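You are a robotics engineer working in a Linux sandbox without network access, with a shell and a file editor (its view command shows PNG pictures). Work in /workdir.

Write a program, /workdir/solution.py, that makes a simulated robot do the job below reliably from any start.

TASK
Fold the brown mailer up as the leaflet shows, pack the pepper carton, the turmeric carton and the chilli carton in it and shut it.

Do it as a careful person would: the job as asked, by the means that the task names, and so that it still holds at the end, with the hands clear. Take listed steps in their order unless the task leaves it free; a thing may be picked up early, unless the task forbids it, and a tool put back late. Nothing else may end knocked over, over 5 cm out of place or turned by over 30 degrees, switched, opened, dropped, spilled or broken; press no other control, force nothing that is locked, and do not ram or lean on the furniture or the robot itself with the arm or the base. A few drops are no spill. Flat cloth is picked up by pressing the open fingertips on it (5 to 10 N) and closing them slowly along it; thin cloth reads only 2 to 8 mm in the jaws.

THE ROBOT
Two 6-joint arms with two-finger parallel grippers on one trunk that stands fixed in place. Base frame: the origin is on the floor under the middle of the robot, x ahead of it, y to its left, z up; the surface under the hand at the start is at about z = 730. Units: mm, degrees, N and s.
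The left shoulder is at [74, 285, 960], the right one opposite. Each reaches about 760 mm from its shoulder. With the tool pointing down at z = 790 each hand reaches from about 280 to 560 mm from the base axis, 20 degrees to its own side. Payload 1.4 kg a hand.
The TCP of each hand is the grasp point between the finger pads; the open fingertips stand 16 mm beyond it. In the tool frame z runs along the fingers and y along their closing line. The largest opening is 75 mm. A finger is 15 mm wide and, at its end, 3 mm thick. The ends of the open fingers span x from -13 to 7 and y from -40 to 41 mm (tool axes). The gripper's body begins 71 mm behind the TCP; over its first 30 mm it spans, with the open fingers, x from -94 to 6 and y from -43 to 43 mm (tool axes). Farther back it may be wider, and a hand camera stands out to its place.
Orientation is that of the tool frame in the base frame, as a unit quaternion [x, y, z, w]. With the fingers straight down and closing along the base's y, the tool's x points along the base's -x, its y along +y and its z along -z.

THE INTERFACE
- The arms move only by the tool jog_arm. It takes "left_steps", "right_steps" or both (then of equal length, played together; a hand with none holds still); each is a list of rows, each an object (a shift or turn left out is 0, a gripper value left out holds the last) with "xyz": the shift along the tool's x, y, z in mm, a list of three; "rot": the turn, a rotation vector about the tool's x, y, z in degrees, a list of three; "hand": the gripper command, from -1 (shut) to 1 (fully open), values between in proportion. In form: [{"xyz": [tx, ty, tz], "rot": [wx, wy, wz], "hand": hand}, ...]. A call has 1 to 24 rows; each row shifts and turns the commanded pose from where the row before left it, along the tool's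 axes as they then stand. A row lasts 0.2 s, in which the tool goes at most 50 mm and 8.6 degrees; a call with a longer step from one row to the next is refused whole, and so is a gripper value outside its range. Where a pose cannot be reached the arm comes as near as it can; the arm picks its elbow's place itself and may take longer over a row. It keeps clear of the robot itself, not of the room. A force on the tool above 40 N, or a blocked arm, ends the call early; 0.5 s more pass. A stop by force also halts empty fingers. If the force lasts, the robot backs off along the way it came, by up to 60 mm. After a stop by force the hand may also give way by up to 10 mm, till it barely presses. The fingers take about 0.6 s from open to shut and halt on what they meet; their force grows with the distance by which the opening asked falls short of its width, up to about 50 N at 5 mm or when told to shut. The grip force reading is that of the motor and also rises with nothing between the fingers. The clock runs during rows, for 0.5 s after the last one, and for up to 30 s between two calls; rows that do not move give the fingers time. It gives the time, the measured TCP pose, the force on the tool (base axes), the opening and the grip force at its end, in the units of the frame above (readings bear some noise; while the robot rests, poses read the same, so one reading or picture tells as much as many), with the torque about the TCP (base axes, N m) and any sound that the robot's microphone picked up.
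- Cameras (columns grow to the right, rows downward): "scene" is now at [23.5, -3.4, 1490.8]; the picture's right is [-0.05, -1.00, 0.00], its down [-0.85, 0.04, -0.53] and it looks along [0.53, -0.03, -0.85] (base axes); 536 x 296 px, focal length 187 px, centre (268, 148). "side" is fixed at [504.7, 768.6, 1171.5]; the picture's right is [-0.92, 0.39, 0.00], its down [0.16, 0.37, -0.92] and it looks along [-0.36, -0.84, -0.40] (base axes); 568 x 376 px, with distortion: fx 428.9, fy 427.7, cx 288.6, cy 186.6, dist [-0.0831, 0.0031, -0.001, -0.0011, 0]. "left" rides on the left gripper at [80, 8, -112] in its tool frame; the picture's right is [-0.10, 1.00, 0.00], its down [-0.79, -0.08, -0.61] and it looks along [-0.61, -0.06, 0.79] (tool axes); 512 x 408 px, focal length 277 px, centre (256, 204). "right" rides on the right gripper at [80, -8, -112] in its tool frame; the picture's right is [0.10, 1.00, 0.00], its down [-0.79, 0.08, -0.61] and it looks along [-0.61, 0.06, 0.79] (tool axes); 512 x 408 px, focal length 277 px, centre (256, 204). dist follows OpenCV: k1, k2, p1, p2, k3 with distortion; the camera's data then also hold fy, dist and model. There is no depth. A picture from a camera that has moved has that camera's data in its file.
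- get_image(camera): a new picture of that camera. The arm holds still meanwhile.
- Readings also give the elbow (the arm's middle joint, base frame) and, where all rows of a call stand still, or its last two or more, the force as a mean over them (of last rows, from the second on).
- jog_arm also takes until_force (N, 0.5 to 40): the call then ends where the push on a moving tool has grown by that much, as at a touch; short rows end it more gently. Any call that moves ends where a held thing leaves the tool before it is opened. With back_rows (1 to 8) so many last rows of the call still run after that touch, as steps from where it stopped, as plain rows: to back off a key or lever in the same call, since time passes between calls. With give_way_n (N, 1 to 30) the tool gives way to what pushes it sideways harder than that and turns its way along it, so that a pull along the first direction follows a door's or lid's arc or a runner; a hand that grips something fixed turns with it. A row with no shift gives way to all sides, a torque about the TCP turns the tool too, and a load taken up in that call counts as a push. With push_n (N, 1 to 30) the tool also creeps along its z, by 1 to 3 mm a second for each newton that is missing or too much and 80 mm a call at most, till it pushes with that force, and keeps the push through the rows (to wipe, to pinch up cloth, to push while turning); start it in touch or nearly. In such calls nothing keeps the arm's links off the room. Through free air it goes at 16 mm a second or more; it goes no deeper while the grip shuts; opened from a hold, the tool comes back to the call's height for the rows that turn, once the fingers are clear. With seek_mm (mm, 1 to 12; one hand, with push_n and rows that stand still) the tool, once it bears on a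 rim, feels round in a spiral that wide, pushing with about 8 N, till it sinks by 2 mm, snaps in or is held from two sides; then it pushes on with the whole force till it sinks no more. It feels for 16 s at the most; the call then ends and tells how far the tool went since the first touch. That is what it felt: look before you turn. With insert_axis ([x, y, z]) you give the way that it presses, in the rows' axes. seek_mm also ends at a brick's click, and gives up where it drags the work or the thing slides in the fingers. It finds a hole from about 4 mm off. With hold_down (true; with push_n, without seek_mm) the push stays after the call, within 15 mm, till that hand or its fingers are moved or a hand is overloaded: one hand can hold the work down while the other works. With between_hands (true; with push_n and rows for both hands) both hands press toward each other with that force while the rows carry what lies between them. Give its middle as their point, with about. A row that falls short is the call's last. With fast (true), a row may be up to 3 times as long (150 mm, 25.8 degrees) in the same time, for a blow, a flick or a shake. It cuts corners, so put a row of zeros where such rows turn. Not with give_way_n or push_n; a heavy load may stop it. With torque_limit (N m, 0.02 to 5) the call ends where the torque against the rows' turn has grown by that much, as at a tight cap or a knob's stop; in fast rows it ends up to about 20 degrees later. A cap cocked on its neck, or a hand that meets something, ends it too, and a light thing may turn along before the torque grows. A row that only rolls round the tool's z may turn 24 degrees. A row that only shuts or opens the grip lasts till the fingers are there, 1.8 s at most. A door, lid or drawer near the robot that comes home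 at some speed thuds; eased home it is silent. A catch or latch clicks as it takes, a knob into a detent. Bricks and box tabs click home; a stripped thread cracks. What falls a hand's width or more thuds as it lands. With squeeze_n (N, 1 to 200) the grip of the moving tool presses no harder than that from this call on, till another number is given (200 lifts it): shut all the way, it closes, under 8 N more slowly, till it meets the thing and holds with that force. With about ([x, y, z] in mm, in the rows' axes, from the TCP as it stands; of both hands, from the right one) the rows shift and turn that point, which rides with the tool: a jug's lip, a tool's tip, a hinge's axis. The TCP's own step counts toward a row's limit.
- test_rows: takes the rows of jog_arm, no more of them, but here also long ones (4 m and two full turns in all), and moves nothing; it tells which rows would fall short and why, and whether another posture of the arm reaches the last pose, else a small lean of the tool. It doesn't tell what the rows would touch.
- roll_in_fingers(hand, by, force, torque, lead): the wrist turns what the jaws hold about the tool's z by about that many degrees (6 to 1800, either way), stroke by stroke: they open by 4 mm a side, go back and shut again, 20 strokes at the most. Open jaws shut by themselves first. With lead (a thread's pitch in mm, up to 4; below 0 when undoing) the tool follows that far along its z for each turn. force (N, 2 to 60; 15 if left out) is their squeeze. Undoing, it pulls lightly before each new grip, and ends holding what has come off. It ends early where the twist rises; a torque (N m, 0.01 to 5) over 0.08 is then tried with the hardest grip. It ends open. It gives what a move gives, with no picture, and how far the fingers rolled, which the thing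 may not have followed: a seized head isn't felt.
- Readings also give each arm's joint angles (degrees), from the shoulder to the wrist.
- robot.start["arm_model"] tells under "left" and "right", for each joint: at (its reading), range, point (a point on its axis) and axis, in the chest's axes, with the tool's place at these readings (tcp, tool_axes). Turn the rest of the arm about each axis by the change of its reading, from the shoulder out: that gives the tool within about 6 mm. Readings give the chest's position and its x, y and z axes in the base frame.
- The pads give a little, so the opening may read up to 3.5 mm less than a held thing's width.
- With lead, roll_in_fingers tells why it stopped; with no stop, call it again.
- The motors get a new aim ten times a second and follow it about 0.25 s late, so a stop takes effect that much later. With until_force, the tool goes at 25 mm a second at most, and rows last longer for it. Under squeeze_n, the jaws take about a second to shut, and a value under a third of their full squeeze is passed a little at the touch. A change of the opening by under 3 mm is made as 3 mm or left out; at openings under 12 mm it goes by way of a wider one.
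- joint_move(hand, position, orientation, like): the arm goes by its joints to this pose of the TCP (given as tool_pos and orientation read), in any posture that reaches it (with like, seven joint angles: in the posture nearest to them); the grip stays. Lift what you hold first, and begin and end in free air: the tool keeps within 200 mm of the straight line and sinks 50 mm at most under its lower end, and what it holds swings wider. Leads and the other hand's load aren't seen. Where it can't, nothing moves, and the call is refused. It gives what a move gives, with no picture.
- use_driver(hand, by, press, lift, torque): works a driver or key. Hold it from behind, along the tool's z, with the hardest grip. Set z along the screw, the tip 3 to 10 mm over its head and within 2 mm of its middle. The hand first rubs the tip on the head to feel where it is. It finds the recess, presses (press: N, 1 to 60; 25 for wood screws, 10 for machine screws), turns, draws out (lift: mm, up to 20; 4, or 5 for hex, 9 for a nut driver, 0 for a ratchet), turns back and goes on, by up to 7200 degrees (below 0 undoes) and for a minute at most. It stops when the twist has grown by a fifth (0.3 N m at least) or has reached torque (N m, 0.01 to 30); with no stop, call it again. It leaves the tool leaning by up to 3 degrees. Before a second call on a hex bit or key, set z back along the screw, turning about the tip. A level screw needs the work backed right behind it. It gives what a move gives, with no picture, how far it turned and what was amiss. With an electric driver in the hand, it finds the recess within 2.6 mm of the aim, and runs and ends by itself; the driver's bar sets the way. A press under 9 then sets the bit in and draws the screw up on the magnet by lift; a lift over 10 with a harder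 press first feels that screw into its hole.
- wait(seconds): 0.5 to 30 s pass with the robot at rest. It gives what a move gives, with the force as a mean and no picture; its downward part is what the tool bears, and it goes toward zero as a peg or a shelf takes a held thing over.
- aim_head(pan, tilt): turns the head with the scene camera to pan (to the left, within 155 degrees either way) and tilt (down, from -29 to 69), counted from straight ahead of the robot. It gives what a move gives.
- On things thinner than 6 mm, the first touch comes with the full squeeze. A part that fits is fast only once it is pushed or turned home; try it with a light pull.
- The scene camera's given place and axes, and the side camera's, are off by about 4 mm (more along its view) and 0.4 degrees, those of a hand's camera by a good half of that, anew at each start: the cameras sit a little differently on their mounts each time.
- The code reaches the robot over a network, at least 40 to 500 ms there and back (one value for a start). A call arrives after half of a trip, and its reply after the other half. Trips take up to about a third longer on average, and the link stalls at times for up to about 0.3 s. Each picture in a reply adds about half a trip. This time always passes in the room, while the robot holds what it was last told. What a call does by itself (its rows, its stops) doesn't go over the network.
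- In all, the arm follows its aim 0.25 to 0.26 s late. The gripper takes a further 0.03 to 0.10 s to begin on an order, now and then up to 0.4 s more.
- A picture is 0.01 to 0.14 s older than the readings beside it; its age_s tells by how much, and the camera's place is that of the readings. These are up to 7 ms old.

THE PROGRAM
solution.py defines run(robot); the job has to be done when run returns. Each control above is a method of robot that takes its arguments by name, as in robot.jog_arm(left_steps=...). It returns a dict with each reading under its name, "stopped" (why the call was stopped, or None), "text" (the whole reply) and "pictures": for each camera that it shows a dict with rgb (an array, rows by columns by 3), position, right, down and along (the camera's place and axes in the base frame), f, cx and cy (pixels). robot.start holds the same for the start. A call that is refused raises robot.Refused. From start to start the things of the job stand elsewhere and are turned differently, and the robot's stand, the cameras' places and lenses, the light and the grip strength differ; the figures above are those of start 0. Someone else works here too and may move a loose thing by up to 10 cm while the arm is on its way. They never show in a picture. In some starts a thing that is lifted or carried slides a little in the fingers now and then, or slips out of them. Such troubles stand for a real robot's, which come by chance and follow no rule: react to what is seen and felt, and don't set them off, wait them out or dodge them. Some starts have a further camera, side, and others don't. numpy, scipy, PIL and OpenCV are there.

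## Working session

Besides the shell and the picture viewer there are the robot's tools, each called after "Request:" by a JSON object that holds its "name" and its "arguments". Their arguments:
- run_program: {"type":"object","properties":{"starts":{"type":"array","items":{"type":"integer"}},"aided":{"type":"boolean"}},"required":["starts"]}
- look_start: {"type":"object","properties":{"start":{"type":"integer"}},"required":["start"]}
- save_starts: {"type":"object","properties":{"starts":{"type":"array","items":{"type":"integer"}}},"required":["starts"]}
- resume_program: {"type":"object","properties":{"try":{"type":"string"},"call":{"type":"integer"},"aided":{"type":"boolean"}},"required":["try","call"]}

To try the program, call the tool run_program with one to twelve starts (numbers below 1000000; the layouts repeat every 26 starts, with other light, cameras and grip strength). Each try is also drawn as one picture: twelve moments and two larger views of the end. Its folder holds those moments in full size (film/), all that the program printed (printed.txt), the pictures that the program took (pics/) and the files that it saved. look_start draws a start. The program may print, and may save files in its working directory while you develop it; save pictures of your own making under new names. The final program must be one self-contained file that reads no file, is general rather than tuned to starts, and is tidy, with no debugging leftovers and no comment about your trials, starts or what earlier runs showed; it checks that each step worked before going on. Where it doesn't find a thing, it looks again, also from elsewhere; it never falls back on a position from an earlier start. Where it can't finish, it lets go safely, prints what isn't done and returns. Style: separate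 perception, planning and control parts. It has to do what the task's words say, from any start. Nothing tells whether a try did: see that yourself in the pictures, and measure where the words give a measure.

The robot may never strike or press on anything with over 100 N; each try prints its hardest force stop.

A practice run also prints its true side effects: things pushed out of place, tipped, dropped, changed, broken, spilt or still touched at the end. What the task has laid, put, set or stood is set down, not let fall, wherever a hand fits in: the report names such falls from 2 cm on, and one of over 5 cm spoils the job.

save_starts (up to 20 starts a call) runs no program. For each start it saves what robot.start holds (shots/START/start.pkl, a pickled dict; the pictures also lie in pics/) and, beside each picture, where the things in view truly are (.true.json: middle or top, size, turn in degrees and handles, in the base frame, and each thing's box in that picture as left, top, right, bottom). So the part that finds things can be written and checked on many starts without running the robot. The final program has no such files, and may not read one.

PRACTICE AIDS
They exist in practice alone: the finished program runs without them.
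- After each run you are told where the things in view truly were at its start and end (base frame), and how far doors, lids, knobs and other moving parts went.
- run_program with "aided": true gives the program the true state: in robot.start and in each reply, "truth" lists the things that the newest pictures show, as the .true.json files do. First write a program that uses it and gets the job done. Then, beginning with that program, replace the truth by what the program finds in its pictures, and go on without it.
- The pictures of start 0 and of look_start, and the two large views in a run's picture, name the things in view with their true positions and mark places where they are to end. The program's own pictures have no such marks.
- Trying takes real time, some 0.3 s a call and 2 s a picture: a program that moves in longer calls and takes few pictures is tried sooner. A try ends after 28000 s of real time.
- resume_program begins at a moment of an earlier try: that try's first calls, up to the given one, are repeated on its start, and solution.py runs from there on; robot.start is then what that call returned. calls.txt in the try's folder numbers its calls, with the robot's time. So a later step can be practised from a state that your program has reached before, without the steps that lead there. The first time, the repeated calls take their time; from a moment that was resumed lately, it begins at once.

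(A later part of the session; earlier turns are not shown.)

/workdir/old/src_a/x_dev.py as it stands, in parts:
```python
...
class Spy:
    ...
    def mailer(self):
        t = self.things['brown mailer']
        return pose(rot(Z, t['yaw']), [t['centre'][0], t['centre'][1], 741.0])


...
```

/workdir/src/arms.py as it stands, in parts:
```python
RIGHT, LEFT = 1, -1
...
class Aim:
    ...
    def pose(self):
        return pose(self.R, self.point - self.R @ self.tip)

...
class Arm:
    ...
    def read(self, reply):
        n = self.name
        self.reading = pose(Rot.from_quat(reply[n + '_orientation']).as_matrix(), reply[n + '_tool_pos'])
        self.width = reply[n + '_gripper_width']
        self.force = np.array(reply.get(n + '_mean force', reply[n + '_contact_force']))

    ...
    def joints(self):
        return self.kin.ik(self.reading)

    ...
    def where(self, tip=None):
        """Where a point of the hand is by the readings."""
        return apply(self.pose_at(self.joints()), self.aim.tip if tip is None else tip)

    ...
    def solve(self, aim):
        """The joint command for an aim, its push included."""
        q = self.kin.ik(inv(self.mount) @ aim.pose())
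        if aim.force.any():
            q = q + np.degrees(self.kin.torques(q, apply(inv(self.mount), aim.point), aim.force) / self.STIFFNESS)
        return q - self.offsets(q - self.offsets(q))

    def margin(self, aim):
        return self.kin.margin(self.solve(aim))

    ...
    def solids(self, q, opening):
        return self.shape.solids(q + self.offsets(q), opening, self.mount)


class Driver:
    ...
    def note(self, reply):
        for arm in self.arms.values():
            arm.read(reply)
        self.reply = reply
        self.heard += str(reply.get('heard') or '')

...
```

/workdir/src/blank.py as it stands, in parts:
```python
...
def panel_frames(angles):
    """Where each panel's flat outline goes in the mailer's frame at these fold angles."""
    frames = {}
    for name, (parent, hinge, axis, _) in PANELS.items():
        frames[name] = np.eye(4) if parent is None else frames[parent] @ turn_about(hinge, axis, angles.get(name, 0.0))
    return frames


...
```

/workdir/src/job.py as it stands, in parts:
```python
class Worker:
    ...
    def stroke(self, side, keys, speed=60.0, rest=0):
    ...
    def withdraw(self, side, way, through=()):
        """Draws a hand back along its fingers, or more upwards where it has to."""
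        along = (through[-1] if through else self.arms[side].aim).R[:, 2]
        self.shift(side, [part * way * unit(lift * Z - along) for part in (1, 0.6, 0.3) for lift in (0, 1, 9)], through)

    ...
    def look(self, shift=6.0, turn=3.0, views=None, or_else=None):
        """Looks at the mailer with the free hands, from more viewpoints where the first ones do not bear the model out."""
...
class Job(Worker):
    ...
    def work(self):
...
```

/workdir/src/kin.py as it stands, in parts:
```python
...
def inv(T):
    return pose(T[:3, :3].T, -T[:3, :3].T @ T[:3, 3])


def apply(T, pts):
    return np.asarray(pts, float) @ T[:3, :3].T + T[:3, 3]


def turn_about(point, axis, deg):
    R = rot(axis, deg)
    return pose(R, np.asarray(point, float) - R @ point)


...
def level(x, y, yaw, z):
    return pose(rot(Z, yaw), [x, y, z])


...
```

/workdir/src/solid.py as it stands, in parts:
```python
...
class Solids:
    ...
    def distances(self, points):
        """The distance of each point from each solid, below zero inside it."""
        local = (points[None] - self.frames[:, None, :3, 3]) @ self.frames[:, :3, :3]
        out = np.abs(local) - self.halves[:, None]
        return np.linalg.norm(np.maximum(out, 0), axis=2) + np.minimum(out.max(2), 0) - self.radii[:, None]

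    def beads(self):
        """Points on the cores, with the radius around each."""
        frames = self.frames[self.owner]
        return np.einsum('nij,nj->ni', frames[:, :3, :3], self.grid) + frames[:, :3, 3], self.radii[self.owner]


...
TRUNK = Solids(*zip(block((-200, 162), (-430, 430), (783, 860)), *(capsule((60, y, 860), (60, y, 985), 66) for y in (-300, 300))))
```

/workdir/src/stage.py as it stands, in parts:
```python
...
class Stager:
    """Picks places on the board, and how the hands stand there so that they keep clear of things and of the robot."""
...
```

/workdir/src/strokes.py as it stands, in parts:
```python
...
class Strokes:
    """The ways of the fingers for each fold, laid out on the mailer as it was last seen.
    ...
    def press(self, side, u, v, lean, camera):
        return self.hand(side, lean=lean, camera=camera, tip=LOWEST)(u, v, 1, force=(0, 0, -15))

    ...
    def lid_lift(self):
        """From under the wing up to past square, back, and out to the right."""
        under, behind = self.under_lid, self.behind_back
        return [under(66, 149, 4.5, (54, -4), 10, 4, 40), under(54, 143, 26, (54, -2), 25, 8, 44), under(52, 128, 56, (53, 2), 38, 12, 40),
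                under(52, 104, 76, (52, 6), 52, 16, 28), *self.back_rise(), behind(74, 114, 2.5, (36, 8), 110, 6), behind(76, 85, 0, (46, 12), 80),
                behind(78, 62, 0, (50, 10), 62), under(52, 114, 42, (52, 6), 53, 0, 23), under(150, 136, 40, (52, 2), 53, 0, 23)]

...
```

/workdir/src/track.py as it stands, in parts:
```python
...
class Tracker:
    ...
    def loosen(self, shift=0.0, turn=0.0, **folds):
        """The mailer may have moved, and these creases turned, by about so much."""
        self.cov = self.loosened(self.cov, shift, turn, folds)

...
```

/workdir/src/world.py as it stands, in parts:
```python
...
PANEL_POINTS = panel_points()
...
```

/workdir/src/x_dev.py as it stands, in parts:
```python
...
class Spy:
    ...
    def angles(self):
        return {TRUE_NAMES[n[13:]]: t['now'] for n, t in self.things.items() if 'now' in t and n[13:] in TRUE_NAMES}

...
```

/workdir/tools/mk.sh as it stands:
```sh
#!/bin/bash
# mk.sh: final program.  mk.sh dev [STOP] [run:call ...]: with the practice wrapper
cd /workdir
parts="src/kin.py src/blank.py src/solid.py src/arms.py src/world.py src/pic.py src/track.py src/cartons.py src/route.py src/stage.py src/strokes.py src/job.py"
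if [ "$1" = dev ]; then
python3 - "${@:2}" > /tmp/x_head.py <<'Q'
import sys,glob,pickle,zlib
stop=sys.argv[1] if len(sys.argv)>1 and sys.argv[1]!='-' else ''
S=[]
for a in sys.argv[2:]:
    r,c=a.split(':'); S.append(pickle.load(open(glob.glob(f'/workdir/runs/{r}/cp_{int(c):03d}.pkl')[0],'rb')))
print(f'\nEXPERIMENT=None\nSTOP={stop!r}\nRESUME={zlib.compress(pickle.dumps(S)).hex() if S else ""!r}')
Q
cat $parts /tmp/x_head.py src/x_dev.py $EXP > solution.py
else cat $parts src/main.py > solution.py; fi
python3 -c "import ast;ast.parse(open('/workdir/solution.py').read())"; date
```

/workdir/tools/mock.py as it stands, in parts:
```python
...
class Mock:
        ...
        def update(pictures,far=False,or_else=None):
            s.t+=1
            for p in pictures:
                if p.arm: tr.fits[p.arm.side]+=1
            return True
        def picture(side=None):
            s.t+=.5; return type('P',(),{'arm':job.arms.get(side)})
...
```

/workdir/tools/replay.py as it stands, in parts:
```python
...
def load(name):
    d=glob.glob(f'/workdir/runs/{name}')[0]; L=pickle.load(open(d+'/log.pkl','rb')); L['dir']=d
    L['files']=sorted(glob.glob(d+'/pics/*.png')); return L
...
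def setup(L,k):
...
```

```bash
cd /workdir; cat runs/059_start208/trace.txt | cut -c1-200; ls runs/059_start208/film; cat src/solid.py src/world.py; sed -n 1,60p src/blank.py
```

```text
#191 291s look0 r 0.83 0.1s dM[ 2.9 -5.4  0.4]
#192 292s run/EXPERIMENT M273,12,-84 wingR=50 front=72 |r [ 67 149   3] F[ 2 -3  1] w0
#193 293s run/EXPERIMENT M273,12,-83 back=5 |r [ 63 134   5] F[ 2  4 -3] w0
#194 294s run/EXPERIMENT M273,12,-83 tilt2 outerL=2 back=17 |r [ 61 129  25] F[ 5  5 -5] w0
#195 295s run/EXPERIMENT M273,12,-83 tilt3 back=37 wingR=48 lid=5 |r [ 59 114  46] F[ 6  5 -4] w0
#196 296s run/EXPERIMENT M266,13,-85 tilt5 outerL=5 back=42 wingR=40 lid=12 |r [60 97 59] F[8 5 0] w0
#197 297s run/EXPERIMENT M248,20,-94 tilt4 back=51 wingR=31 |r [64 62 61] F[ 7  7 -2] w0
#198 298s run/EXPERIMENT M244,20,-96 bearL=-14 outerL=-0 back=84 wingR=25 lid=4 |r [54 26 69] F[-0  3 -1] w0
#199 299s run/EXPERIMENT M244,20,-96 bearL=-18 back=91 wingL=-11 |r [53 17 65] F[ 0  5 -1] w0
#200 302s run/EXPERIMENT M244,20,-96 bearL=-4 back=39 wingL=-1 |r [150 136  40] F[-1 -4  1] w0
#201 304s withdraw/shift M246,22,-96 lid=1 |l [94  2 39] F[-1 -2  1] w0
00_289s.png
01_289s.png
02_289s.png
03_289s.png
04_289s.png
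05_289s.png
06_304s.png
07_304s.png
08_304s.png
09_304s.png
10_304s.png
11_304s.png


def block(x, y, z, radius=0.0):
    """A box with rounded edges: (frame, half sizes of its core, radius)."""
    lo, hi = np.sort(np.array([x, y, z], float), axis=1).T
    return pose(np.eye(3), (lo + hi) / 2), (hi - lo) / 2 - radius, radius


def capsule(a, b, radius):
    a, b = np.asarray(a, float), np.asarray(b, float)
    z = unit(b - a)
    x = unit(np.cross(z, [0.3, 0.5, 0.8]))
    return pose(np.column_stack([x, np.cross(z, x), z]), (a + b) / 2), np.array([0, 0, np.linalg.norm(b - a) / 2]), radius


class Solids:
    """A set of rounded boxes."""

    def __init__(self, frames, halves, radii):
        self.frames, self.halves, self.radii = np.array(frames), np.array(halves), np.array(radii)
        grids = []
        for half, radius in zip(self.halves, self.radii):
            ticks = [np.linspace(-h, h, 1 + int(np.ceil(2 * h / max(25.0, radius)))) for h in half]
            grids.append(np.stack(np.meshgrid(*ticks), -1).reshape(-1, 3))
        self.owner = np.repeat(np.arange(len(grids)), [len(g) for g in grids])
        self.grid = np.concatenate(grids)

    def placed(self, frames):
        other = copy(self)
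        other.frames = frames
        return other

    def distances(self, points):
        """The distance of each point from each solid, below zero inside it."""
        local = (points[None] - self.frames[:, None, :3, 3]) @ self.frames[:, :3, :3]
        out = np.abs(local) - self.halves[:, None]
        return np.linalg.norm(np.maximum(out, 0), axis=2) + np.minimum(out.max(2), 0) - self.radii[:, None]

    def beads(self):
        """Points on the cores, with the radius around each."""
        frames = self.frames[self.owner]
        return np.einsum('nij,nj->ni', frames[:, :3, :3], self.grid) + frames[:, :3, 3], self.radii[self.owner]


class ArmShape:
    """The room that an arm takes up, with what it carries."""
    FINGER = [(16, 2, -9, 4), (2, -12, -16, 6), (-12, -24, -28, 11), (-24, -36, -44, 16), (-36, -51, -70, 23), (-51, -66, -80, 23)]

    def __init__(self, kin, side, load=()):
        self.kin = kin
        camera = np.array([80, -8 * side, -112])
        hand = [block((-94, 6), (-43, 43), (-101, -66), 4), capsule((-44, 0, -115), (-44, 0, -175), 30),
                block(*np.column_stack([camera - 13, camera + 13]), 5), capsule((-20, 0, -125), camera, 5)]
        p, a = kin.points, kin.axes
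        wrist = apply(kin.home, kin.wrist)
        out = unit(p[4] - wrist)
        fingers = [block((back, 7), (0, s * thick), (z0, z1)) for z0, z1, back, thick in self.FINGER for s in (-1, 1)]
        parts = [(5, kin.home @ T, half, radius) for T, half, radius in [*fingers, *hand, *load]] + [
            (3, *capsule(wrist + 45 * out, wrist + 70 * out, 30)), (3, *capsule(p[3], wrist + 55 * out, 22)),
            (2, *capsule(p[3] - 15 * a[3], p[3] + 15 * a[3], 32)), (2, *capsule(p[2], p[3], 33))]
        self.links = [part[0] for part in parts]
        self.shut = Solids(*list(zip(*parts))[1:])
        self.spread = np.zeros_like(self.shut.frames)
        self.spread[:len(fingers), :3, 3] = np.outer([-0.5, 0.5] * len(self.FINGER), kin.home[:3, 1])

    def solids(self, q, opening, mount):
        links = mount @ np.array(self.kin.frames(q))
        return self.shut.placed(links[self.links] @ (self.shut.frames + opening * self.spread))


TRUNK = Solids(*zip(block((-200, 162), (-430, 430), (783, 860)), *(capsule((60, y, 860), (60, y, 985), 66) for y in (-300, 300))))


def panel_points(step=9.0):
    """Points spread over each panel and along its rim."""
    out = {}
    for name, (_, _, _, outline) in PANELS.items():
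        rim = [a + (b - a) * t for a, b in zip(outline, np.roll(outline, -1, 0))
               for t in np.arange(0, 1, step / max(step, np.linalg.norm(b - a)))]
        lo, hi = outline.min(0), outline.max(0)
        contour = outline[:, :2].astype(np.float32)
        grid = [(u, v, 0.0) for u in np.arange(lo[0], hi[0], 1.6 * step) for v in np.arange(lo[1], hi[1], 1.6 * step)
                if cv2.pointPolygonTest(contour, (float(u), float(v)), True) > 4]
        out[name] = np.array(rim + grid)
    return out


PANEL_POINTS = panel_points()
SUFFIX = {RIGHT: 'R', LEFT: 'L'}
LOWEST = 'the lowest corner of the fingertips'
BOARD, BOARD_Z, BOARD_THICKNESS = np.array([900.0, 360.0]), 740.0, 10.0
CARTON = np.array([40.0, 62.0, 17.0])
CARTON_TOP = np.array([(u, v, 0.5) for u in (-0.5, 0, 0.5) for v in (-0.5, -0.17, 0.17, 0.5)]) * CARTON
CARTON_RIM = np.array([(u, v, 0) for u, v in product(np.linspace(-0.5, 0.5, 21), repeat=2) if max(abs(u), abs(v)) == 0.5]) * CARTON
CARTON_CORNERS = np.array([(u, v, z) for u in (-0.5, 0.5) for v in (-0.5, 0.5) for z in (-0.5, 0.5)]) * CARTON


class World:
    """What is known of the things on the board. The board's y points away from the robot."""
    LEAFLET_GAP, LEAFLET_LEAN = 28.0, np.radians(30)

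    def __init__(self):
        self.board = self.mailer = None
        self.angles = {name: 0.0 for name in PANELS if name != 'base'}
        self.cartons, self.packed = {}, {}

    def note_carton(self, name, place=None):
        """A carton lies on the board, or in the mailer, with which it then rides; without a place it is lost from sight."""
        self.cartons.pop(name, None)
        self.packed.pop(name, None)
        if place is not None:
            local = inv(self.mailer) @ place
            if (np.abs(local[:2, 3]) < [72, 36]).all():
                self.packed[name] = local
            else:
                self.cartons[name] = place

    def board_margin(self, points):
        """How far inside the board's edge these points are."""
        return (BOARD / 2 - np.abs((points[..., :2] - self.board[:2, 3]) @ self.board[:2, :2])).min(-1)

    def headroom(self, points):
        """How far points are above the board and in front of the leaflet."""
        height = points[:, 2] - BOARD_Z
        return height if self.board is None else np.minimum(height, self.before_leaflet(points) * np.cos(self.LEAFLET_LEAN))

    def before_leaflet(self, points):
        """How far points could go before they meet the leaflet, which leans back behind the board's far edge."""
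        _, y, z = apply(inv(self.board), points).T
        return BOARD[1] / 2 + self.LEAFLET_GAP - y + z * np.tan(self.LEAFLET_LEAN)

    def card(self, frame=None):
        """Points all over the mailer, where it is or at another pose."""
        frame, folds = self.mailer if frame is None else frame, panel_frames(self.angles)
        return np.concatenate([apply(frame @ folds[name], points) for name, points in PANEL_POINTS.items()])

    def obstacles(self, but=None, frame=None):
        """Points on all that stands above the board; one carton may be left out, and the mailer put elsewhere."""
        points = [np.zeros((0, 3)) if self.mailer is None else self.card(frame)]
        points = np.concatenate(points + [apply(T, CARTON_TOP) for name, T in self.cartons.items() if name != but])
        return points[points[:, 2] > BOARD_Z + 4]

    def lid_slope(self):
        return self.angles['back'] + self.angles['lid']

    def locked(self, side):
        """Whether a side wall stands by itself: one that is not latched springs half open."""
        return self.angles['outer' + SUFFIX[side]] > 80

    def free_to_roll(self, side):
        """Whether a side wall would pass the lid's wing, and its top come down on the back ear and not shut it out."""
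        wing = 'wing' + SUFFIX[side]
        return self.angles['back'] > 79 and apply(panel_frames(self.angles)[wing], PANEL_POINTS[wing])[:, 1].min() > 41

    def loose_flaps(self):
        """The creases that a passing hand can turn."""
        ears = [ear + S for side, S in SUFFIX.items() for ear in ('fear', 'bear') if not self.locked(side)]
        return ['lid', 'tuck', 'wingR', 'wingL'] + ears + ['front', 'back'] * (len(ears) == 4)


class Hand:
    """Aims of one hand, written for the right one: the left one's are mirrored in u. The frame may be a mirror image too."""

    def __init__(self, frame, side, lean=(0, 0), camera=-45.0, tip=TIP, opening=0.0):
        self.frame, self.side = frame, side
        self.usual = dict(lean=lean, camera=camera, tip=tip, opening=opening)

    def __call__(self, u, v, z, force=(0, 0, 0), **changes):
        style = {**self.usual, **changes}
        (lean_u, lean_v), s = style['lean'], self.side
        camera = style['camera'] if s == RIGHT else 180 - style['camera']
        R = from_rotvec([-lean_v, s * lean_u, 0]) @ rot(Z, camera) @ np.diag([1.0, -1.0, -1.0])
        if style['tip'] is LOWEST:
            tip = TIP + np.clip(-8 * R[2], -1, 1) * [7, 3 + style['opening'] / 2, 0]
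        else:
            tip = np.array(style['tip'], float) * [1, s, 1]
        F = self.frame[:3, :3]
        flip = [1, np.sign(np.linalg.det(F)), 1]
        return Aim(apply(self.frame, [s * u, v, z]), F @ R * flip, tip * flip, F @ (np.array(force, float) * [s, 1, 1]), float(style['opening']))


def mirrored(points):
    return [(-u, v) for u, v in points]


def symmetric(half):
    return half + mirrored(half[::-1])


def make_panels():
    """The blank, flat: name -> (parent, hinge point, hinge axis, outline). u points right, v to the lid."""
    notch = [(10.5, -98), (9.1, -92.8), (5.2, -88.9), (0.01, -87.5)]
    tuck = [(75, 188), (75, 216), (72.3, 226), (65, 233.3), (55, 236)]
    panels = {
        'base': (None, (0, 0), X, symmetric([(85.5, -46), (85.5, 46)])),
        'front': ('base', (0, -46), -X, symmetric([(83, -46), (83, -98)] + notch)),
        'back': ('base', (0, 46), X, symmetric([(83, 46), (83, 98)])),
        'lid': ('back', (0, 98), X, symmetric([(77, 98), (77, 188)])),
        'tuck': ('lid', (0, 188), X, symmetric(tuck))}
    ear = [(83, 48.5), (121, 48.5), (125, 52), (125, 80), (96, 96), (83, 96.5)]
    wing = [(77, 101), (85, 102.5), (95, 107), (105, 116), (114, 127), (121, 138), (121, 168), (77, 183)]
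    inner = [(143, -43), (192.5, -40.5), (192.5, -9), (194.5, -8), (194.5, 8), (192.5, 9), (192.5, 40.5), (143, 43)]
    for side, s in (('R', 1), ('L', -1)):
        for name, parent, u, outline in (
                ('fear', 'front', 83, [(u, -v) for u, v in ear]), ('bear', 'back', 83, ear), ('wing', 'lid', 77, wing),
                ('outer', 'base', 85.5, [(85.5, -47), (138, -47), (138, 47), (85.5, 47)]),
                ('top', 'outer' + side, 138, [(138, -43.5), (143, -43.5), (143, 43.5), (138, 43.5)]),
                ('inner', 'top' + side, 143, inner)):
            panels[name + side] = (parent, (s * u, 0), -s * Y, outline if s > 0 else mirrored(outline))
    return {n: (p, np.array([*h, 0.0]), a, np.array([[*q, 0.0] for q in o])) for n, (p, h, a, o) in panels.items()}


PANELS = make_panels()


def panel_frames(angles):
    """Where each panel's flat outline goes in the mailer's frame at these fold angles."""
    frames = {}
    for name, (parent, hinge, axis, _) in PANELS.items():
        frames[name] = np.eye(4) if parent is None else frames[parent] @ turn_about(hinge, axis, angles.get(name, 0.0))
    return frames


def make_labels():
    image = np.full((1000, 1000), -1, np.int16)
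    for k, (_, _, _, outline) in enumerate(PANELS.values()):
        cv2.fillPoly(image, [np.int32((outline[:, :2] + 250) * 32)], k, shift=4)
    return image


LABELS = make_labels()


def panel_at(points):
    """The number of the panel at these points of the flat blank, or -1."""
    cells = np.clip(np.rint((points[..., :2] + 250) * 2), 0, 999).astype(int)
    return LABELS[cells[..., 1], cells[..., 0]]
```

```bash
cd /workdir; cat tools/py; cat > /tmp/g.py <<'E'
from replay import *
L=load('059_start208'); tr,world,pics,look=setup(L,0); tr.update(pics)
arms=tr.arms
T={'front wall': 'front', 'back wall': 'back', 'lid': 'lid', 'tuck flap': 'tuck'}
for _s in ('left', 'right'):
    for _a, _b in (('front ear', 'fear'), ('back ear', 'bear'), ('lid wing', 'wing'), ('outer wall', 'outer'), ('wall top', 'top'), ('inner wall', 'inner')):
        T[f'{_s} {_a}'] = _b + _s[0].upper()
A={}
for c,e in enumerate(L['log']):
    if e['call']!='jog_arm': continue
    r=e['reply']
    for t in r['truth']:
        if 'now' in t: A[T[t['name'][13:]]]=t['now']
        if t['name']=='brown mailer': m=t
    M=level(*m['centre'][:2],m['yaw'],741)
    M=M@turn_about(np.array([-85.5,0,0]),-Y,A.get('outerL',0))
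    M[:3,3]+= (m['centre'][0]-M[0,3], m['centre'][1]-M[1,3],0)
    M=M@pose(p=[2.9,-5.4,0])
    F=panel_frames(A)
    out=f"{c+191} z{m['centre'][2]} b{A['back']:.0f} l{A['lid']:.0f} "
    for s,a in arms.items():
        a.read(r) if hasattr(a,'read') else a.note(r)
        S=a.solids(a.joints(),0)
        best=[]
        for n,p in PANEL_POINTS.items():
            d=S.distances(apply(M@F[n],p)); k=np.unravel_index(d.argmin(),d.shape)
            if d.min()<12: best.append(f'{n}:{d.min():.0f}@{k[0]}')
        out+=f' |{a.name[0]} {apply(inv(M),a.where()).round(0)} '+' '.join(best)
    print(out)
E
grep -n "def " src/arms.py; tools/py /tmp/g.py
```

```text
#!/bin/bash
PYTHONPATH=$PYTHONPATH:/workdir/tools exec python3 "$@"
32:    def pose(self):
35:    def moved(self, shift):
38:    def backed(self, way):
41:    def sunk(self, depth):
44:    def pushing(self, force):
47:    def opened(self, opening):
50:    def towards(self, goal, t):
61:    def __init__(self, side, start):
73:    def carry(self, *load):
77:    def set_errors(self, errors):
84:    def recalibrate(self, errors):
91:    def swing(self, q):
94:    def offsets(self, q):
97:    def read(self, reply):
103:    def forget(self):
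108:    def rest_at(self, q, opening):
112:    def joints(self):
115:    def pose_at(self, q):
118:    def where(self, tip=None):
122:    def bears_down(self):
125:    def solve(self, aim):
132:    def margin(self, aim):
135:    def nearest(self, aim):
143:    def solids(self, q, opening):
151:    def __init__(self, robot):
156:    def note(self, reply):
162:    def sounds(self):
167:    def move(self, ways, speed=60.0, rest=0):
187:    def rows_between(a, b, speed):
191:    def play(self, paths, rest=0):
214:    def haste(self, step, before, after):
221:    def split(arm, D, parts, opening, last_opening):
231:    def wait(self, seconds):
192 z741.0 b1 l0  |r [ 78. 138.   3.] lid:2@0 wingR:-1@7 |l [-65.  -5.  -1.] base:2@1 bearL:8@8 outerL:1@9 topL:1@9 innerL:3@9
193 z741.0 b5 l2  |r [ 75. 122.   4.] lid:-1@1 wingR:-4@7 |l [-66.  -5.  -1.] base:2@1 bearL:7@8 outerL:1@9 topL:1@9 innerL:1@9
194 z744.0 b17 l2  |r [ 73. 117.  19.] lid:-2@1 wingR:-3@7 |l [-66.  -5.  -1.] base:2@1 bearL:7@8 outerL:1@9 topL:1@9 innerL:2@9
195 z745.0 b37 l5  |r [ 71. 103.  39.] lid:-1@0 wingR:-4@9 |l [-66.  -6.  -1.] base:2@1 bearL:4@10 outerL:1@9 topL:1@9 innerL:2@9
196 z749.0 b42 l12  |r [71. 94. 45.] back:10@0 lid:-1@0 wingR:-4@7 |l [-66.  -5.  -1.] base:2@1 bearL:4@10 outerL:2@9 topL:2@9 innerL:2@9
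197 z748.0 b51 l12  |r [69. 89. 49.] back:9@0 lid:-0@3 wingR:-1@1 |l [-58.  -1.  -2.] base:-0@1 bearL:3@10 outerL:0@9 topL:1@9 innerL:3@9
198 z741.0 b84 l4  |r [57. 58. 69.] lid:5@0 wingR:7@2 |l [-59.  -1.  -1.] base:1@1 bearL:1@8 wingL:-2@12 outerL:1@9 topL:1@9 innerL:4@9
199 z741.0 b91 l3  |r [57. 49. 65.] lid:2@1 wingR:8@2 |l [-59.  -1.  -1.] base:1@1 lid:10@12 bearL:1@8 wingL:-3@12 outerL:1@9 topL:1@9 innerL:4@9
200 z741.0 b39 l3  |r [138. 179.  40.]  |l [-59.  -0.  -1.] base:1@1 bearL:7@8 outerL:1@9 topL:1@9 innerL:4@9
201 z741.0 b38 l1  |r [140. 177.  39.]  |l [-85.  13.  39.] 
```

```bash
cd /workdir; for r in 057_start159 057_start161 057_start164 057_start166 057_start171 057_start175 057_start208; do echo $r; grep -n "lift_lid" runs/$r/trace.txt | head -1 | cut -d: -f1 | while read n; do sed -n "$n,\$p" runs/$r/trace.txt | grep -v go_to_view | grep -A7 -m1 "work/lift_lid\|run/lift_lid" | cut -c1-170; done; done; sed -n 55,232p src/arms.py
```

```text
057_start159
057_start161
057_start164
057_start166
057_start171
057_start175
057_start208

class Arm:
    """One arm: its geometry as calibrated, and what it was last told."""
    STIFFNESS = np.array([280.0, 280.0, 280.0, 22.0, 20.0, 15.0])
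    USUAL = np.array([10.0, 40.0, 95.0, 35.0, 75.0, 0.0])

    def __init__(self, side, start):
        self.side = side
        self.name = 'right' if side == RIGHT else 'left'
        self.kin = Kinematics(start['arm_model'][self.name], np.array(start['chest position']))
        self.carry()
        along, right = unit([-0.61, 0.061 * side, 0.792]), unit([0.1 * side, 1, 0])
        self.eye_design = pose(np.column_stack([right, np.cross(along, right), along]), [80, -8 * side, -111.5])
        self.set_errors(np.zeros(24))
        self.read(start)
        self.sent_opening = self.width
        self.forget()

    def carry(self, *load):
        """From now on these solids, given in the tool's frame, ride with the hand."""
        self.shape, self.loaded = ArmShape(self.kin, self.side, load), bool(load)

    def set_errors(self, errors):
        """Six numbers each: the foot's pose, the joints' offsets, how these change with the angle, and the camera's seat."""
        self.errors = errors
        foot, self.zeros, self.slopes, seat = errors.reshape(4, 6)
        self.mount = nudge(self.kin.base, foot)
        self.eye = self.eye_design @ nudge(np.zeros(3), seat)

    def recalibrate(self, errors):
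        """Takes a new calibration; the hand stays where it is, so its aim changes."""
        q = self.solve(replace(self.aim, force=np.zeros(3)))
        self.set_errors(errors)
        T = self.pose_at(q)
        self.aim = replace(self.aim, point=apply(T, self.aim.tip), R=T[:3, :3])

    def swing(self, q):
        return np.sin(np.radians(q - self.USUAL))

    def offsets(self, q):
        return self.zeros + self.slopes * self.swing(q)

    def read(self, reply):
        n = self.name
        self.reading = pose(Rot.from_quat(reply[n + '_orientation']).as_matrix(), reply[n + '_tool_pos'])
        self.width = reply[n + '_gripper_width']
        self.force = np.array(reply.get(n + '_mean force', reply[n + '_contact_force']))

    def forget(self):
        """Take the measured pose for the commanded one."""
        self.command = self.reading.copy()
        self.rest_at(self.joints(), self.sent_opening)

    def rest_at(self, q, opening):
        T = self.pose_at(q)
        self.aim = Aim(apply(T, TIP), T[:3, :3], opening=opening)

    def joints(self):
        return self.kin.ik(self.reading)

    def pose_at(self, q):
        return self.mount @ self.kin.fk(q + self.offsets(q))

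    def where(self, tip=None):
        """Where a point of the hand is by the readings."""
        return apply(self.pose_at(self.joints()), self.aim.tip if tip is None else tip)

    def bears_down(self):
        return self.force[2] > 8

    def solve(self, aim):
        """The joint command for an aim, its push included."""
        q = self.kin.ik(inv(self.mount) @ aim.pose())
        if aim.force.any():
            q = q + np.degrees(self.kin.torques(q, apply(inv(self.mount), aim.point), aim.force) / self.STIFFNESS)
        return q - self.offsets(q - self.offsets(q))

    def margin(self, aim):
        return self.kin.margin(self.solve(aim))

    def nearest(self, aim):
        """The aim, with the hand leaned about its point as little as the joints need."""
        if self.margin(aim) > 1.5:
            return aim
        leaned = lambda turn: replace(aim, R=from_rotvec(turn) @ aim.R)
        turn, _ = climb(lambda turn: min(self.margin(leaned(turn)), 2) - 0.2 * np.linalg.norm(turn), np.zeros(3), [4, 4, 4])
        return leaned(turn) if np.linalg.norm(turn) < 11 else aim

    def solids(self, q, opening):
        return self.shape.solids(q + self.offsets(q), opening, self.mount)


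class Driver:
    """Turns aims and joint paths into the robot's rows."""
    ROWS, ROW_MM, ROW_DEG = 24, 48.0, 8.3

    def __init__(self, robot):
        self.robot = robot
        self.arms = {side: Arm(side, robot.start) for side in (RIGHT, LEFT)}
        self.heard = ''

    def note(self, reply):
        for arm in self.arms.values():
            arm.read(reply)
        self.reply = reply
        self.heard += str(reply.get('heard') or '')

    def sounds(self):
        """What was heard since this was last asked."""
        heard, self.heard = self.heard, ''
        return heard

    def move(self, ways, speed=60.0, rest=0):
        """Each hand goes through its aims on straight lines; the hands pass aims of the same number together."""
        ways = {s: [self.arms[s].nearest(aim) for aim in (w if isinstance(w, list) else [w])] for s, w in ways.items()}
        count = max(map(len, ways.values()))
        ways = {s: [self.arms[s].aim] + w + w[-1:] * (count - len(w)) for s, w in ways.items()}
        paths = {s: [] for s in ways}
        for k in range(count):
            rows = max(self.rows_between(w[k], w[k + 1], speed) for w in ways.values())
            for s, w in ways.items():
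                for t in np.arange(1, rows + 1) / rows:
                    aim = w[k].towards(w[k + 1], t)
                    q = self.arms[s].solve(aim)
                    if self.arms[s].kin.margin(q) < 0:
                        raise NoWay(f'the {self.arms[s].name} hand does not reach {aim.point.round()}')
                    paths[s].append((q, aim.opening))
        self.play(paths, rest)
        for s, w in ways.items():
            self.arms[s].aim = w[-1]

    @staticmethod
    def rows_between(a, b, speed):
        way = np.linalg.norm(b.point - a.point) + np.linalg.norm(b.force - a.force) + abs(b.opening - a.opening) / 3
        return max(1, int(np.ceil(max(way / (0.2 * speed), np.linalg.norm(rotvec(a.R.T @ b.R)) / 6.0) - 1e-6)))

    def play(self, paths, rest=0):
        """Runs lists of (joint angles, opening), one entry a row or more where the step is too long."""
        count = max(map(len, paths.values())) + rest
        paths = {s: p + p[-1:] * (count - len(p)) for s, p in paths.items()}
        rows = {s: [] for s in paths}
        for k in range(count):
            poses = {s: self.arms[s].kin.fk(p[k][0]) for s, p in paths.items()}
            steps = {s: inv(self.arms[s].command) @ T for s, T in poses.items()}
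            parts = 1 + int(max(self.haste(D, paths[s][max(k - 1, 0)][0], paths[s][k][0]) for s, D in steps.items()))
            for s, D in steps.items():
                rows[s] += self.split(self.arms[s], D, parts, paths[s][k][1], paths[s][-1][1])
                self.arms[s].command = poses[s]
        total = len(next(iter(rows.values())))
        size = int(np.ceil(total / np.ceil(total / self.ROWS)))
        for k in range(0, total, size):
            self.note(self.robot.jog_arm(**{self.arms[s].name + '_steps': r[k:k + size] for s, r in rows.items()}))
            hitch = self.reply['stopped'] or next((key for key in self.reply if 'out of reach' in key), None)
            if hitch:
                for s in rows:
                    self.arms[s].sent_opening = self.arms[s].width
                    self.arms[s].forget()
                raise (Slip if 'left the tool' in hitch else Trouble if self.reply['stopped'] else NoWay)(hitch)

    def haste(self, step, before, after):
        """How many rows a step is worth; an elbow that is almost straight has to go slowly."""
        elbow = max(min(before[2], after[2]), 20)
        shift, turn = np.linalg.norm(step[:3, 3]) / self.ROW_MM, np.linalg.norm(rotvec(step[:3, :3])) / self.ROW_DEG
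        return max(shift * max(50 / elbow, 1) ** 2, turn, 5 * abs(after[2] - before[2]) / elbow)

    @staticmethod
    def split(arm, D, parts, opening, last_opening):
        turn = rotvec(D[:3, :3]) / parts
        rows = [{'xyz': (from_rotvec(turn * k).T @ D[:3, 3] / parts).round(4).tolist(), 'rot': turn.round(5).tolist()}
                for k in range(parts)]
        change = abs(opening - arm.sent_opening)
        if change >= 3 or (change > 0.5 and opening == last_opening):
            rows[0]['hand'] = float(np.clip(opening / 37.5 - 1, -1, 1))
            arm.sent_opening = opening
        return rows

    def wait(self, seconds):
        self.note(self.robot.wait(seconds=seconds))
```

```bash
cd /workdir; for r in 057_start159 057_start161 057_start164 057_start166 057_start171 057_start175 057_start208; do echo $r; grep -v go_to_view runs/$r/trace.txt | grep -A5 -m1 "lift_lid/press" | cut -c1-190; done
```

```text
057_start159
#81 124s lift_lid/press M388,10,-89 outerL=1 back=5 wingR=10 |l [ 72 -12  -3] F[ 5 -0 14] w0
#82 124s look23 r 0.86 0.0s dM[ 2.4 -6.8  0.8]
#84 132s action2/lift_lid M383,7,-91 back=48 lid=4 wingR=22 |r [152 136  41] F[-2 -8  2] w0
#85 133s withdraw/shift M382,9,-91 |l [ 97 -10  38] F[-1  1 -3] w0
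#88 137s look24 rl 0.83 0.9s dM[ 1.1 -4.5 -0. ] back?=47:+1 lid?=4:-5 wingR=22:-1
#88 137s == folding the back wall up
057_start161
#92 167s lift_lid/press M396,49,-88 back=6 lid=2 wingR=10 |l [ 69 -11  -4] F[ 6  1 17] w0
#93 167s look24 r 0.89 0.1s dM[-0.9 -2.2  0.6] fearL=-4:+5
#95 176s action2/lift_lid M390,45,-90 back=48 wingR=23 |r [150 136  40] F[-1 -7  2] w0
#96 177s withdraw/shift M388,49,-91 |l [95 -6 36] F[-1 -2  0] w0
#99 183s look25 rl 0.83 0.9s dM[-2.  -0.2  0.1] back?=47:+0 lid?=1:-1 fearR=-4:+5 wingR=23:-1
#99 183s == folding the back wall up
057_start164
#79 120s lift_lid/press M393,56,-89 back=6 lid=2 wingR=11 |l [71 -9 -4] F[ 5  1 15] w0
#80 120s look23 r 0.85 0.1s dM[7.6 0.9 1. ]
#82 128s action2/lift_lid M386,52,-92 back=47 wingR=23 |r [150 135  38] F[-0  5 -2] w0
#83 129s withdraw/shift M385,54,-92 |l [95 -5 37] F[-1  0 -3] w0
#86 133s look24 rl 0.84 0.8s dM[ 6.7  4.6 -0.1] back?=46:+0 lid?=1:-2 wingR=23:-1
#86 133s == folding the back wall up
057_start166
#91 161s lift_lid/press M379,-24,-89 back=6 wingR=12 lid=2 |l [ 70 -10  -4] F[ 8 -0 16] w0
#92 161s look24 r 0.85 0.0s dM[ 6.1 -7.6  0.9] fearL=-6:+6
#94 169s action2/lift_lid M373,-27,-91 back=50 wingR=23 bearL=-2 |r [148 136  43] F[-0  1  0] w0
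#95 171s withdraw/shift M372,-23,-91 |l [ 93 -11  38] F[ 0 -1 -0] w0
#98 176s look25 rl 0.82 0.9s dM[ 4.6 -6.3 -0.3] fearR=-5:+6 back?=48:+1 fearL=-6:+4 wingR=23:-2 lid?=4:-5
#98 176s == folding the back wall up
057_start171
#76 122s lift_lid/press M372,-17,-89 back=5 wingR=10 |l [ 72 -12  -4] F[ 6 -1 16] w0
#77 122s look23 r 0.84 0.0s dM[-0.3  5.   0.7] fearL=-6:+7
#79 131s action2/lift_lid M369,-21,-91 back=48 lid=4 wingR=23 |r [148 135  40] F[-1 -6  1] w0
#80 132s withdraw/shift M367,-16,-91 |l [94 -9 37] F[-1  2 -3] w0
#83 136s look24 rl 0.78 0.9s dM[-1.5  3.6  0.6] back?=47:+1 fearL=-6:+6 lid?=4:-5 fearR=-6:+8 wingR=23:-1
#83 136s == folding the back wall up
057_start175
#77 128s lift_lid/press M376,-20,-89 back=6 lid=2 wingR=12 |l [ 69 -10  -4] F[ 9 -1 18] w0
#78 128s look23 r 0.82 0.0s dM[ 7.9 -1.7  0.6] fearL=-8:+8
#80 136s action2/lift_lid M373,-23,-89 outerL=0 bearL=-4 wingL=-4 back=49 lid=5 wingR=23 |r [148 137  42] F[-2 -7  1] w0
#81 138s withdraw/shift M372,-19,-89 |l [ 91 -11  39] F[-0  1 -4] w0
#84 142s look24 rl 0.80 0.9s dM[ 6.4 -1.1 -0.7] fearR=-8:+8 fearL=-8:+8 bearL=-4:+5 wingL=-4:+4 back?=47:+1 lid?=5:-7 wingR=23:-1
#84 142s == folding the back wall up
057_start208
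#190 291s lift_lid/press M268,12,-89 outerL=0 back=6 wingR=12 lid=2 |l [69 -7 -1] F[ 6  2 15] w0
#191 291s look22 r 0.84 0.1s dM[ 2.6 -5.3  0.4]
#193 298s action2/lift_lid M260,11,-91 back=21 wingL=-19 wingR=23 lid=96 |r [150 135  39] F[ 0  2 -0] w0
#194 300s withdraw/shift M260,13,-91 lid=47 |l [93  0 38] F[-0 -0 -2] w0
#197 304s look23 rl 0.79 0.9s dM[ 1.1 -2.3 -0.2] back?=20:-1 wingL=-19:+20 wingR=23:+1 lid?=47:-9
#197 304s == lifting the lid
```

```bash
cd /workdir; cat > /tmp/g2.py <<'E'
from replay import *
L=load('059_start208'); tr,world,pics,look=setup(L,0); tr.update(pics)
arms=tr.arms; st=Stager(arms,world); sk=Strokes(world); a=arms[LEFT]
M0=world.mailer.copy()
def ev(u,v,lean,cam,M):
    world.mailer=M
    aim=sk.press(LEFT,u,v,lean,cam)
    q=a.solve(aim); S=a.solids(q,0); b,sz=S.beads()
    plat=(TRUNK.distances(b)-sz).min(); mg=a.kin.margin(q)
    S=a.solids(a.solve(replace(aim,force=np.zeros(3))),0)
    d={}
    for back in (20,35,50,70,90,110):
        F=panel_frames(dict(back=back,lid=8,front=72))
        d[back]=min(S.distances(apply(M@F[n],PANEL_POINTS[n])).min() for n in ('back','bearL','lid','wingL'))
    fr=min(S.distances(apply(M@F[n],PANEL_POINTS[n])).min() for n in ('front','fearL'))
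    flap=S.distances(apply(M,PANEL_POINTS['outerL']))[4:].min()
    return plat,mg,fr,flap,np.array(list(d.values()))
print('normal',ev(66,-8,(40,-6),-140,level(385,10,-90,741)))
M=level(268,12,-90,741)
print('now',ev(66,-8,(40,3),-140,M))
rows=[]
for u,v,lu,lv,cam in product((66,),(-8,-16),(26,33,40,47),(-9,-6,-3,0),(-120,-130,-140,-150,-160,-170,180)):
    try: p,m,fr,fl,d=ev(u,v,(lu,lv),cam,M)
    except Exception as e: continue
    if p>10 and m>2: rows.append((round(d[:5].min()),u,v,lu,lv,cam,round(p),round(m),round(fr),round(fl),d.round()))
for r in sorted(rows,key=lambda r:-r[0])[:25]: print(r)
E
tools/py /tmp/g2.py
```

```text
normal (np.float64(119.1765012424668), 29.046933058596508, np.float64(19.055512472288957), np.float64(8.497946472052496), array([ 22.6,  20.2,  15.3,   7. ,   1.8, -14.9]))
now (np.float64(26.005085386135207), 8.786838468693958, np.float64(28.53104380893187), np.float64(4.897682622051226), array([ 13. ,  10. ,   6.2,   0.6,  -5.3, -13.4]))
(11, 66, -16, 47, 0, -150, 24, 2, 18, 0, array([16., 15., 14., 12., 11., -7.]))
(10, 66, -16, 40, 0, -150, 24, 3, 19, 6, array([ 19.,  18.,  16.,  15.,  10., -16.]))
(9, 66, -8, 47, 0, -160, 47, 3, 22, 0, array([18., 18., 17., 15.,  9., -1.]))
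(9, 66, -16, 26, 0, -170, 42, 3, 23, 17, array([ 41.,  40.,  39.,  30.,   9., -17.]))
(8, 66, -16, 26, -3, -160, 30, 2, 19, 17, array([ 36.,  35.,  33.,  29.,   8., -15.]))
(8, 66, -16, 33, 0, -160, 39, 3, 22, 13, array([ 29.,  28.,  26.,  24.,   8., -17.]))
(6, 66, -8, 47, 0, -150, 32, 4, 22, 0, array([10.,  9.,  8.,  7.,  6., -3.]))
(5, 66, -8, 26, -3, -170, 45, 2, 28, 17, array([ 37.,  36.,  34.,  31.,   5., -16.]))
(5, 66, -8, 40, 0, -160, 47, 3, 26, 6, array([20., 19., 18., 16.,  5., -9.]))
(4, 66, -8, 40, 0, -150, 32, 5, 26, 6, array([ 15.,  13.,  12.,   8.,   4., -13.]))
(4, 66, -16, 26, 0, -160, 38, 5, 22, 17, array([ 33.,  32.,  30.,  26.,   4., -17.]))
(4, 66, -16, 33, 0, -150, 24, 4, 21, 14, array([ 24.,  23.,  21.,  16.,   4., -17.]))
(3, 66, -8, 33, 0, -170, 51, 3, 28, 14, array([ 31.,  30.,  29.,  27.,   3., -17.]))
(2, 66, -8, 33, -3, -150, 24, 3, 25, 14, array([ 24.,  22.,  18.,  12.,   2., -17.]))
(2, 66, -16, 26, -3, -150, 15, 4, 18, 18, array([ 34.,  32.,  29.,  21.,   2., -15.]))
(2, 66, -16, 40, 0, -140, 11, 4, 18, 6, array([ 20.,  18.,  14.,   9.,   2., -17.]))
(2, 66, -16, 47, 0, -140, 12, 3, 17, 0, array([ 13.,  12.,  10.,   7.,   2., -11.]))
(1, 66, -8, 26, -3, -160, 37, 4, 26, 17, array([ 32.,  30.,  27.,  21.,   1., -16.]))
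(1, 66, -8, 26, 0, -170, 50, 5, 30, 17, array([ 35.,  34.,  33.,  27.,   1., -17.]))
(1, 66, -8, 33, 0, -160, 46, 5, 29, 14, array([ 23.,  22.,  21.,  17.,   1., -17.]))
(1, 66, -8, 47, -3, -140, 12, 2, 19, 1, array([ 13.,  11.,   7.,   3.,   1., -10.]))
(-1, 66, -8, 26, -6, -150, 15, 3, 23, 17, array([ 34.,  31.,  26.,  16.,  -1., -15.]))
(-1, 66, -8, 40, -3, -140, 12, 3, 22, 8, array([ 19.,  17.,  12.,   4.,  -1., -16.]))
(-1, 66, -8, 47, 0, -140, 19, 5, 22, 0, array([10.,  8.,  4., -0., -1., -8.]))
(-1, 66, -16, 33, 0, -140, 11, 5, 19, 14, array([ 26.,  24.,  20.,  12.,  -1., -17.]))
```

```bash
cd /workdir; cat > /tmp/e3.py <<'E'
def EXPERIMENT(job):
    job.withdraw(LEFT,35)
    job.press(LEFT, job.strokes.press(LEFT, 66, -10, (33,0), -160))
    job.eyes.tracker.loosen(5, 2, back=2, lid=2, wingR=2.9)
    job.eyes.tracker.update([job.eyes.picture(RIGHT)])
    keys=job.strokes.lid_lift()
    for k,key in enumerate(keys[:8]):
        job.stroke(RIGHT,[key],80)
        print(k,{n:round(a) for n,a in job.spy.angles().items() if abs(a)>2}, job.spy.things['brown mailer']['yaw'], job.arms[RIGHT].force, job.arms[LEFT].force)
    job.stroke(RIGHT,keys[8:],80)
    job.withdraw(LEFT,50)
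    print({n:round(a) for n,a in job.spy.angles().items() if abs(a)>2})
    job.look(8,4)
    if job.world.angles['back']>42 and job.world.angles['lid']<12: job.work()
E
EXP=/tmp/e3.py tools/mk.sh dev - 057_start208:190
```

```text
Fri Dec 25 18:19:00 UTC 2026
```

Request:
{"name": "resume_program", "arguments": {"try": "057_start208", "call": 190, "aided": true}}

```text
start 208: the program ran to its end; ended at 362 s after 50 calls; force stops 0; side effects: none; picture: runs/060_start208/film.png
truly, at the start (base frame, mm): brown mailer middle [237.0, -30.0, 741.0], turned -90.0 degrees; pepper carton middle [276.0, 310.0, 748.0], turned -164.0 degrees; brown mailer inside top [241.0, -30.0, 742.0], turned -90.0 degrees; turmeric carton middle [217.0, -333.0, 748.0], turned -117.0 degrees; chilli carton middle [354.0, -392.0, 748.0], turned 95.0 degrees; brown mailer left back ear middle [307.0, 73.0, 741.0], turned to 0.0 degrees (shut 90.0, open 0.0); brown mailer left outer wall middle [237.0, 82.0, 741.0], turned to 0.0 degrees (shut 90.0, open 0.0); brown mailer left wall top middle [237.0, 110.0, 741.0], turned to -0.0 degrees (shut 90.0, open 0.0); brown mailer left inner wall middle [237.0, 138.0, 741.0], turned to -0.0 degrees (shut 90.0, open 0.0); brown mailer right inner wall middle [237.0, -198.0, 741.0], turned to -0.0 degrees (shut 90.0, open 0.0); brown mailer back wall middle [309.0, -30.0, 741.0], turned to -0.0 degrees (shut 90.0, open 0.0); sample parcel work board middle [305.0, -30.0, 735.0], turned -90.0 degrees; brown mailer left front ear middle [167.0, 73.0, 741.0], turned to -0.0 degrees (shut 90.0, open 0.0); brown mailer left lid wing middle [381.0, 66.0, 741.0], turned to 0.0 degrees (shut 90.0, open 0.0); brown mailer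 right wall top middle [237.0, -170.0, 741.0], turned to -0.0 degrees (shut 90.0, open 0.0); brown mailer right back ear middle [307.0, -133.0, 741.0], turned to 0.0 degrees (shut 90.0, open 0.0)
truly, at the end (base frame, mm): brown mailer middle [254.0, 16.0, 741.0], turned -97.0 degrees; pepper carton middle [361.0, 326.0, 748.0], turned -170.0 degrees; brown mailer inside top [258.0, 16.0, 742.0], turned -97.0 degrees; turmeric carton middle [217.0, -333.0, 748.0], turned -117.0 degrees; chilli carton middle [354.0, -392.0, 748.0], turned 95.0 degrees; brown mailer right lid wing middle [352.0, -91.0, 816.0], turned to 24.2 degrees (shut 90.0, open 0.0); brown mailer left front ear middle [212.0, 125.0, 764.0], turned to -1.0 degrees (shut 90.0, open 0.0); brown mailer right front ear middle [189.0, -80.0, 764.0], turned to -0.2 degrees (shut 90.0, open 0.0); brown mailer left lid wing middle [380.0, 99.0, 810.0], turned to -1.1 degrees (shut 90.0, open 0.0); brown mailer right back ear middle [305.0, -93.0, 758.0], turned to 0.2 degrees (shut 90.0, open 0.0); brown mailer left outer wall middle [267.0, 127.0, 741.0], turned to 0.0 degrees (shut 90.0, open 0.0); brown mailer right outer wall middle [241.0, -95.0, 741.0], turned to 0.0 degrees (shut 90.0, open 0.0); brown mailer front wall middle [200.0, 22.0, 765.0], turned to 71.6 degrees (shut 90.0, open 0.0); brown mailer left back ear middle [329.0, 111.0, 758.0], turned to -1.4 degrees (shut 90.0, open 0.0); brown mailer left wall top middle [270.0, 156.0, 741.0], turned to 0.6 degrees (shut 90.0, open 0.0); brown mailer right wall top middle [238.0, -123.0, 741.0], turned to 0.2 degrees (shut 90.0, open 0.0)
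truly, parts that move: brown mailer left back ear turns from 90 (shut) to 0 (open) degrees: 0 at the start, -8 to 1.3 on the way, -1.4 at the end; brown mailer left outer wall turns from 90 (shut) to 0 (open) degrees: 0 at the start, 0 to 1.7 on the way, 0 at the end; brown mailer left wall top turns from 90 (shut) to 0 (open) degrees: -0 at the start, -0 to 0.6 on the way, 0.6 at the end; brown mailer left inner wall turns from 90 (shut) to 0 (open) degrees: -0 at the start, -0 to 0.5 on the way, 0.5 at the end; brown mailer right inner wall turns from 90 (shut) to 0 (open) degrees: -0 at the start, -0 to 0.1 on the way, 0.1 at the end; brown mailer back wall turns from 90 (shut) to 0 (open) degrees: -0 at the start, -0 to 101.5 on the way, 44.7 at the end; brown mailer left front ear turns from 90 (shut) to 0 (open) degrees: -0 at the start, -1 to -0 on the way, -1 at the end; brown mailer left lid wing turns from 90 (shut) to 0 (open) degrees: 0 at the start, -11.1 to 0 on the way, -1.1 at the end
0 {'wingR': 49, 'front': 72} -82.0 [-1.3 -1.4  0.8] [ 0.6  3.5 14.3]
1 {'back': 13, 'wingR': 52, 'lid': 3, 'front': 72} -80.0 [ 1.6 -3.4 -2.9] [ 0.6  4.5 14. ]
2 {'back': 36, 'wingR': 49, 'lid': 4, 'front': 72} -79.0 [-1.  -3.5 -1. ] [ 0.5  6.5 15.2]
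3 {'back': 59, 'wingR': 36, 'lid': 4, 'front': 72} -79.0 [ 5.2 -4.2 -2.6] [ 0.5  5.9 15.8]
4 {'bearL': -8, 'back': 82, 'wingR': 24, 'lid': 4, 'front': 72} -78.0 [ 4.8 -1.8 -0.2] [ 1.5  4.6 13.4]
5 {'back': 90, 'wingL': -8, 'wingR': 24, 'lid': 4, 'front': 72} -85.0 [ 4.  -0.6 -1.5] [ 0.2  1.6 10.3]
6 {'back': 99, 'wingL': -11, 'wingR': 24, 'lid': 4, 'front': 72} -93.0 [ 4.8  0.8 -1.3] [-1.6  1.7  9.7]
7 {'back': 102, 'wingL': -10, 'wingR': 24, 'lid': 2, 'front': 72} -96.0 [ 4.3  1.  -0.1] [-0.7  0.1  9.7]
{'back': 45, 'wingR': 24, 'front': 72}
#207 312s folding the back wall up
While folding the back wall up: left hand out of reach, approached as far as the arm can.
#218 329s folding the back wall up
While folding the back wall up: left hand out of reach, approached as far as the arm can.
#229 346s folding the back wall up
While folding the back wall up: left hand out of reach, approached as far as the arm can.
CRASH ensure:1948 < ensure:2542 < work:1962 < EXPERIMENT:2582 < run:2561 Failure('folding the back wall up')
```

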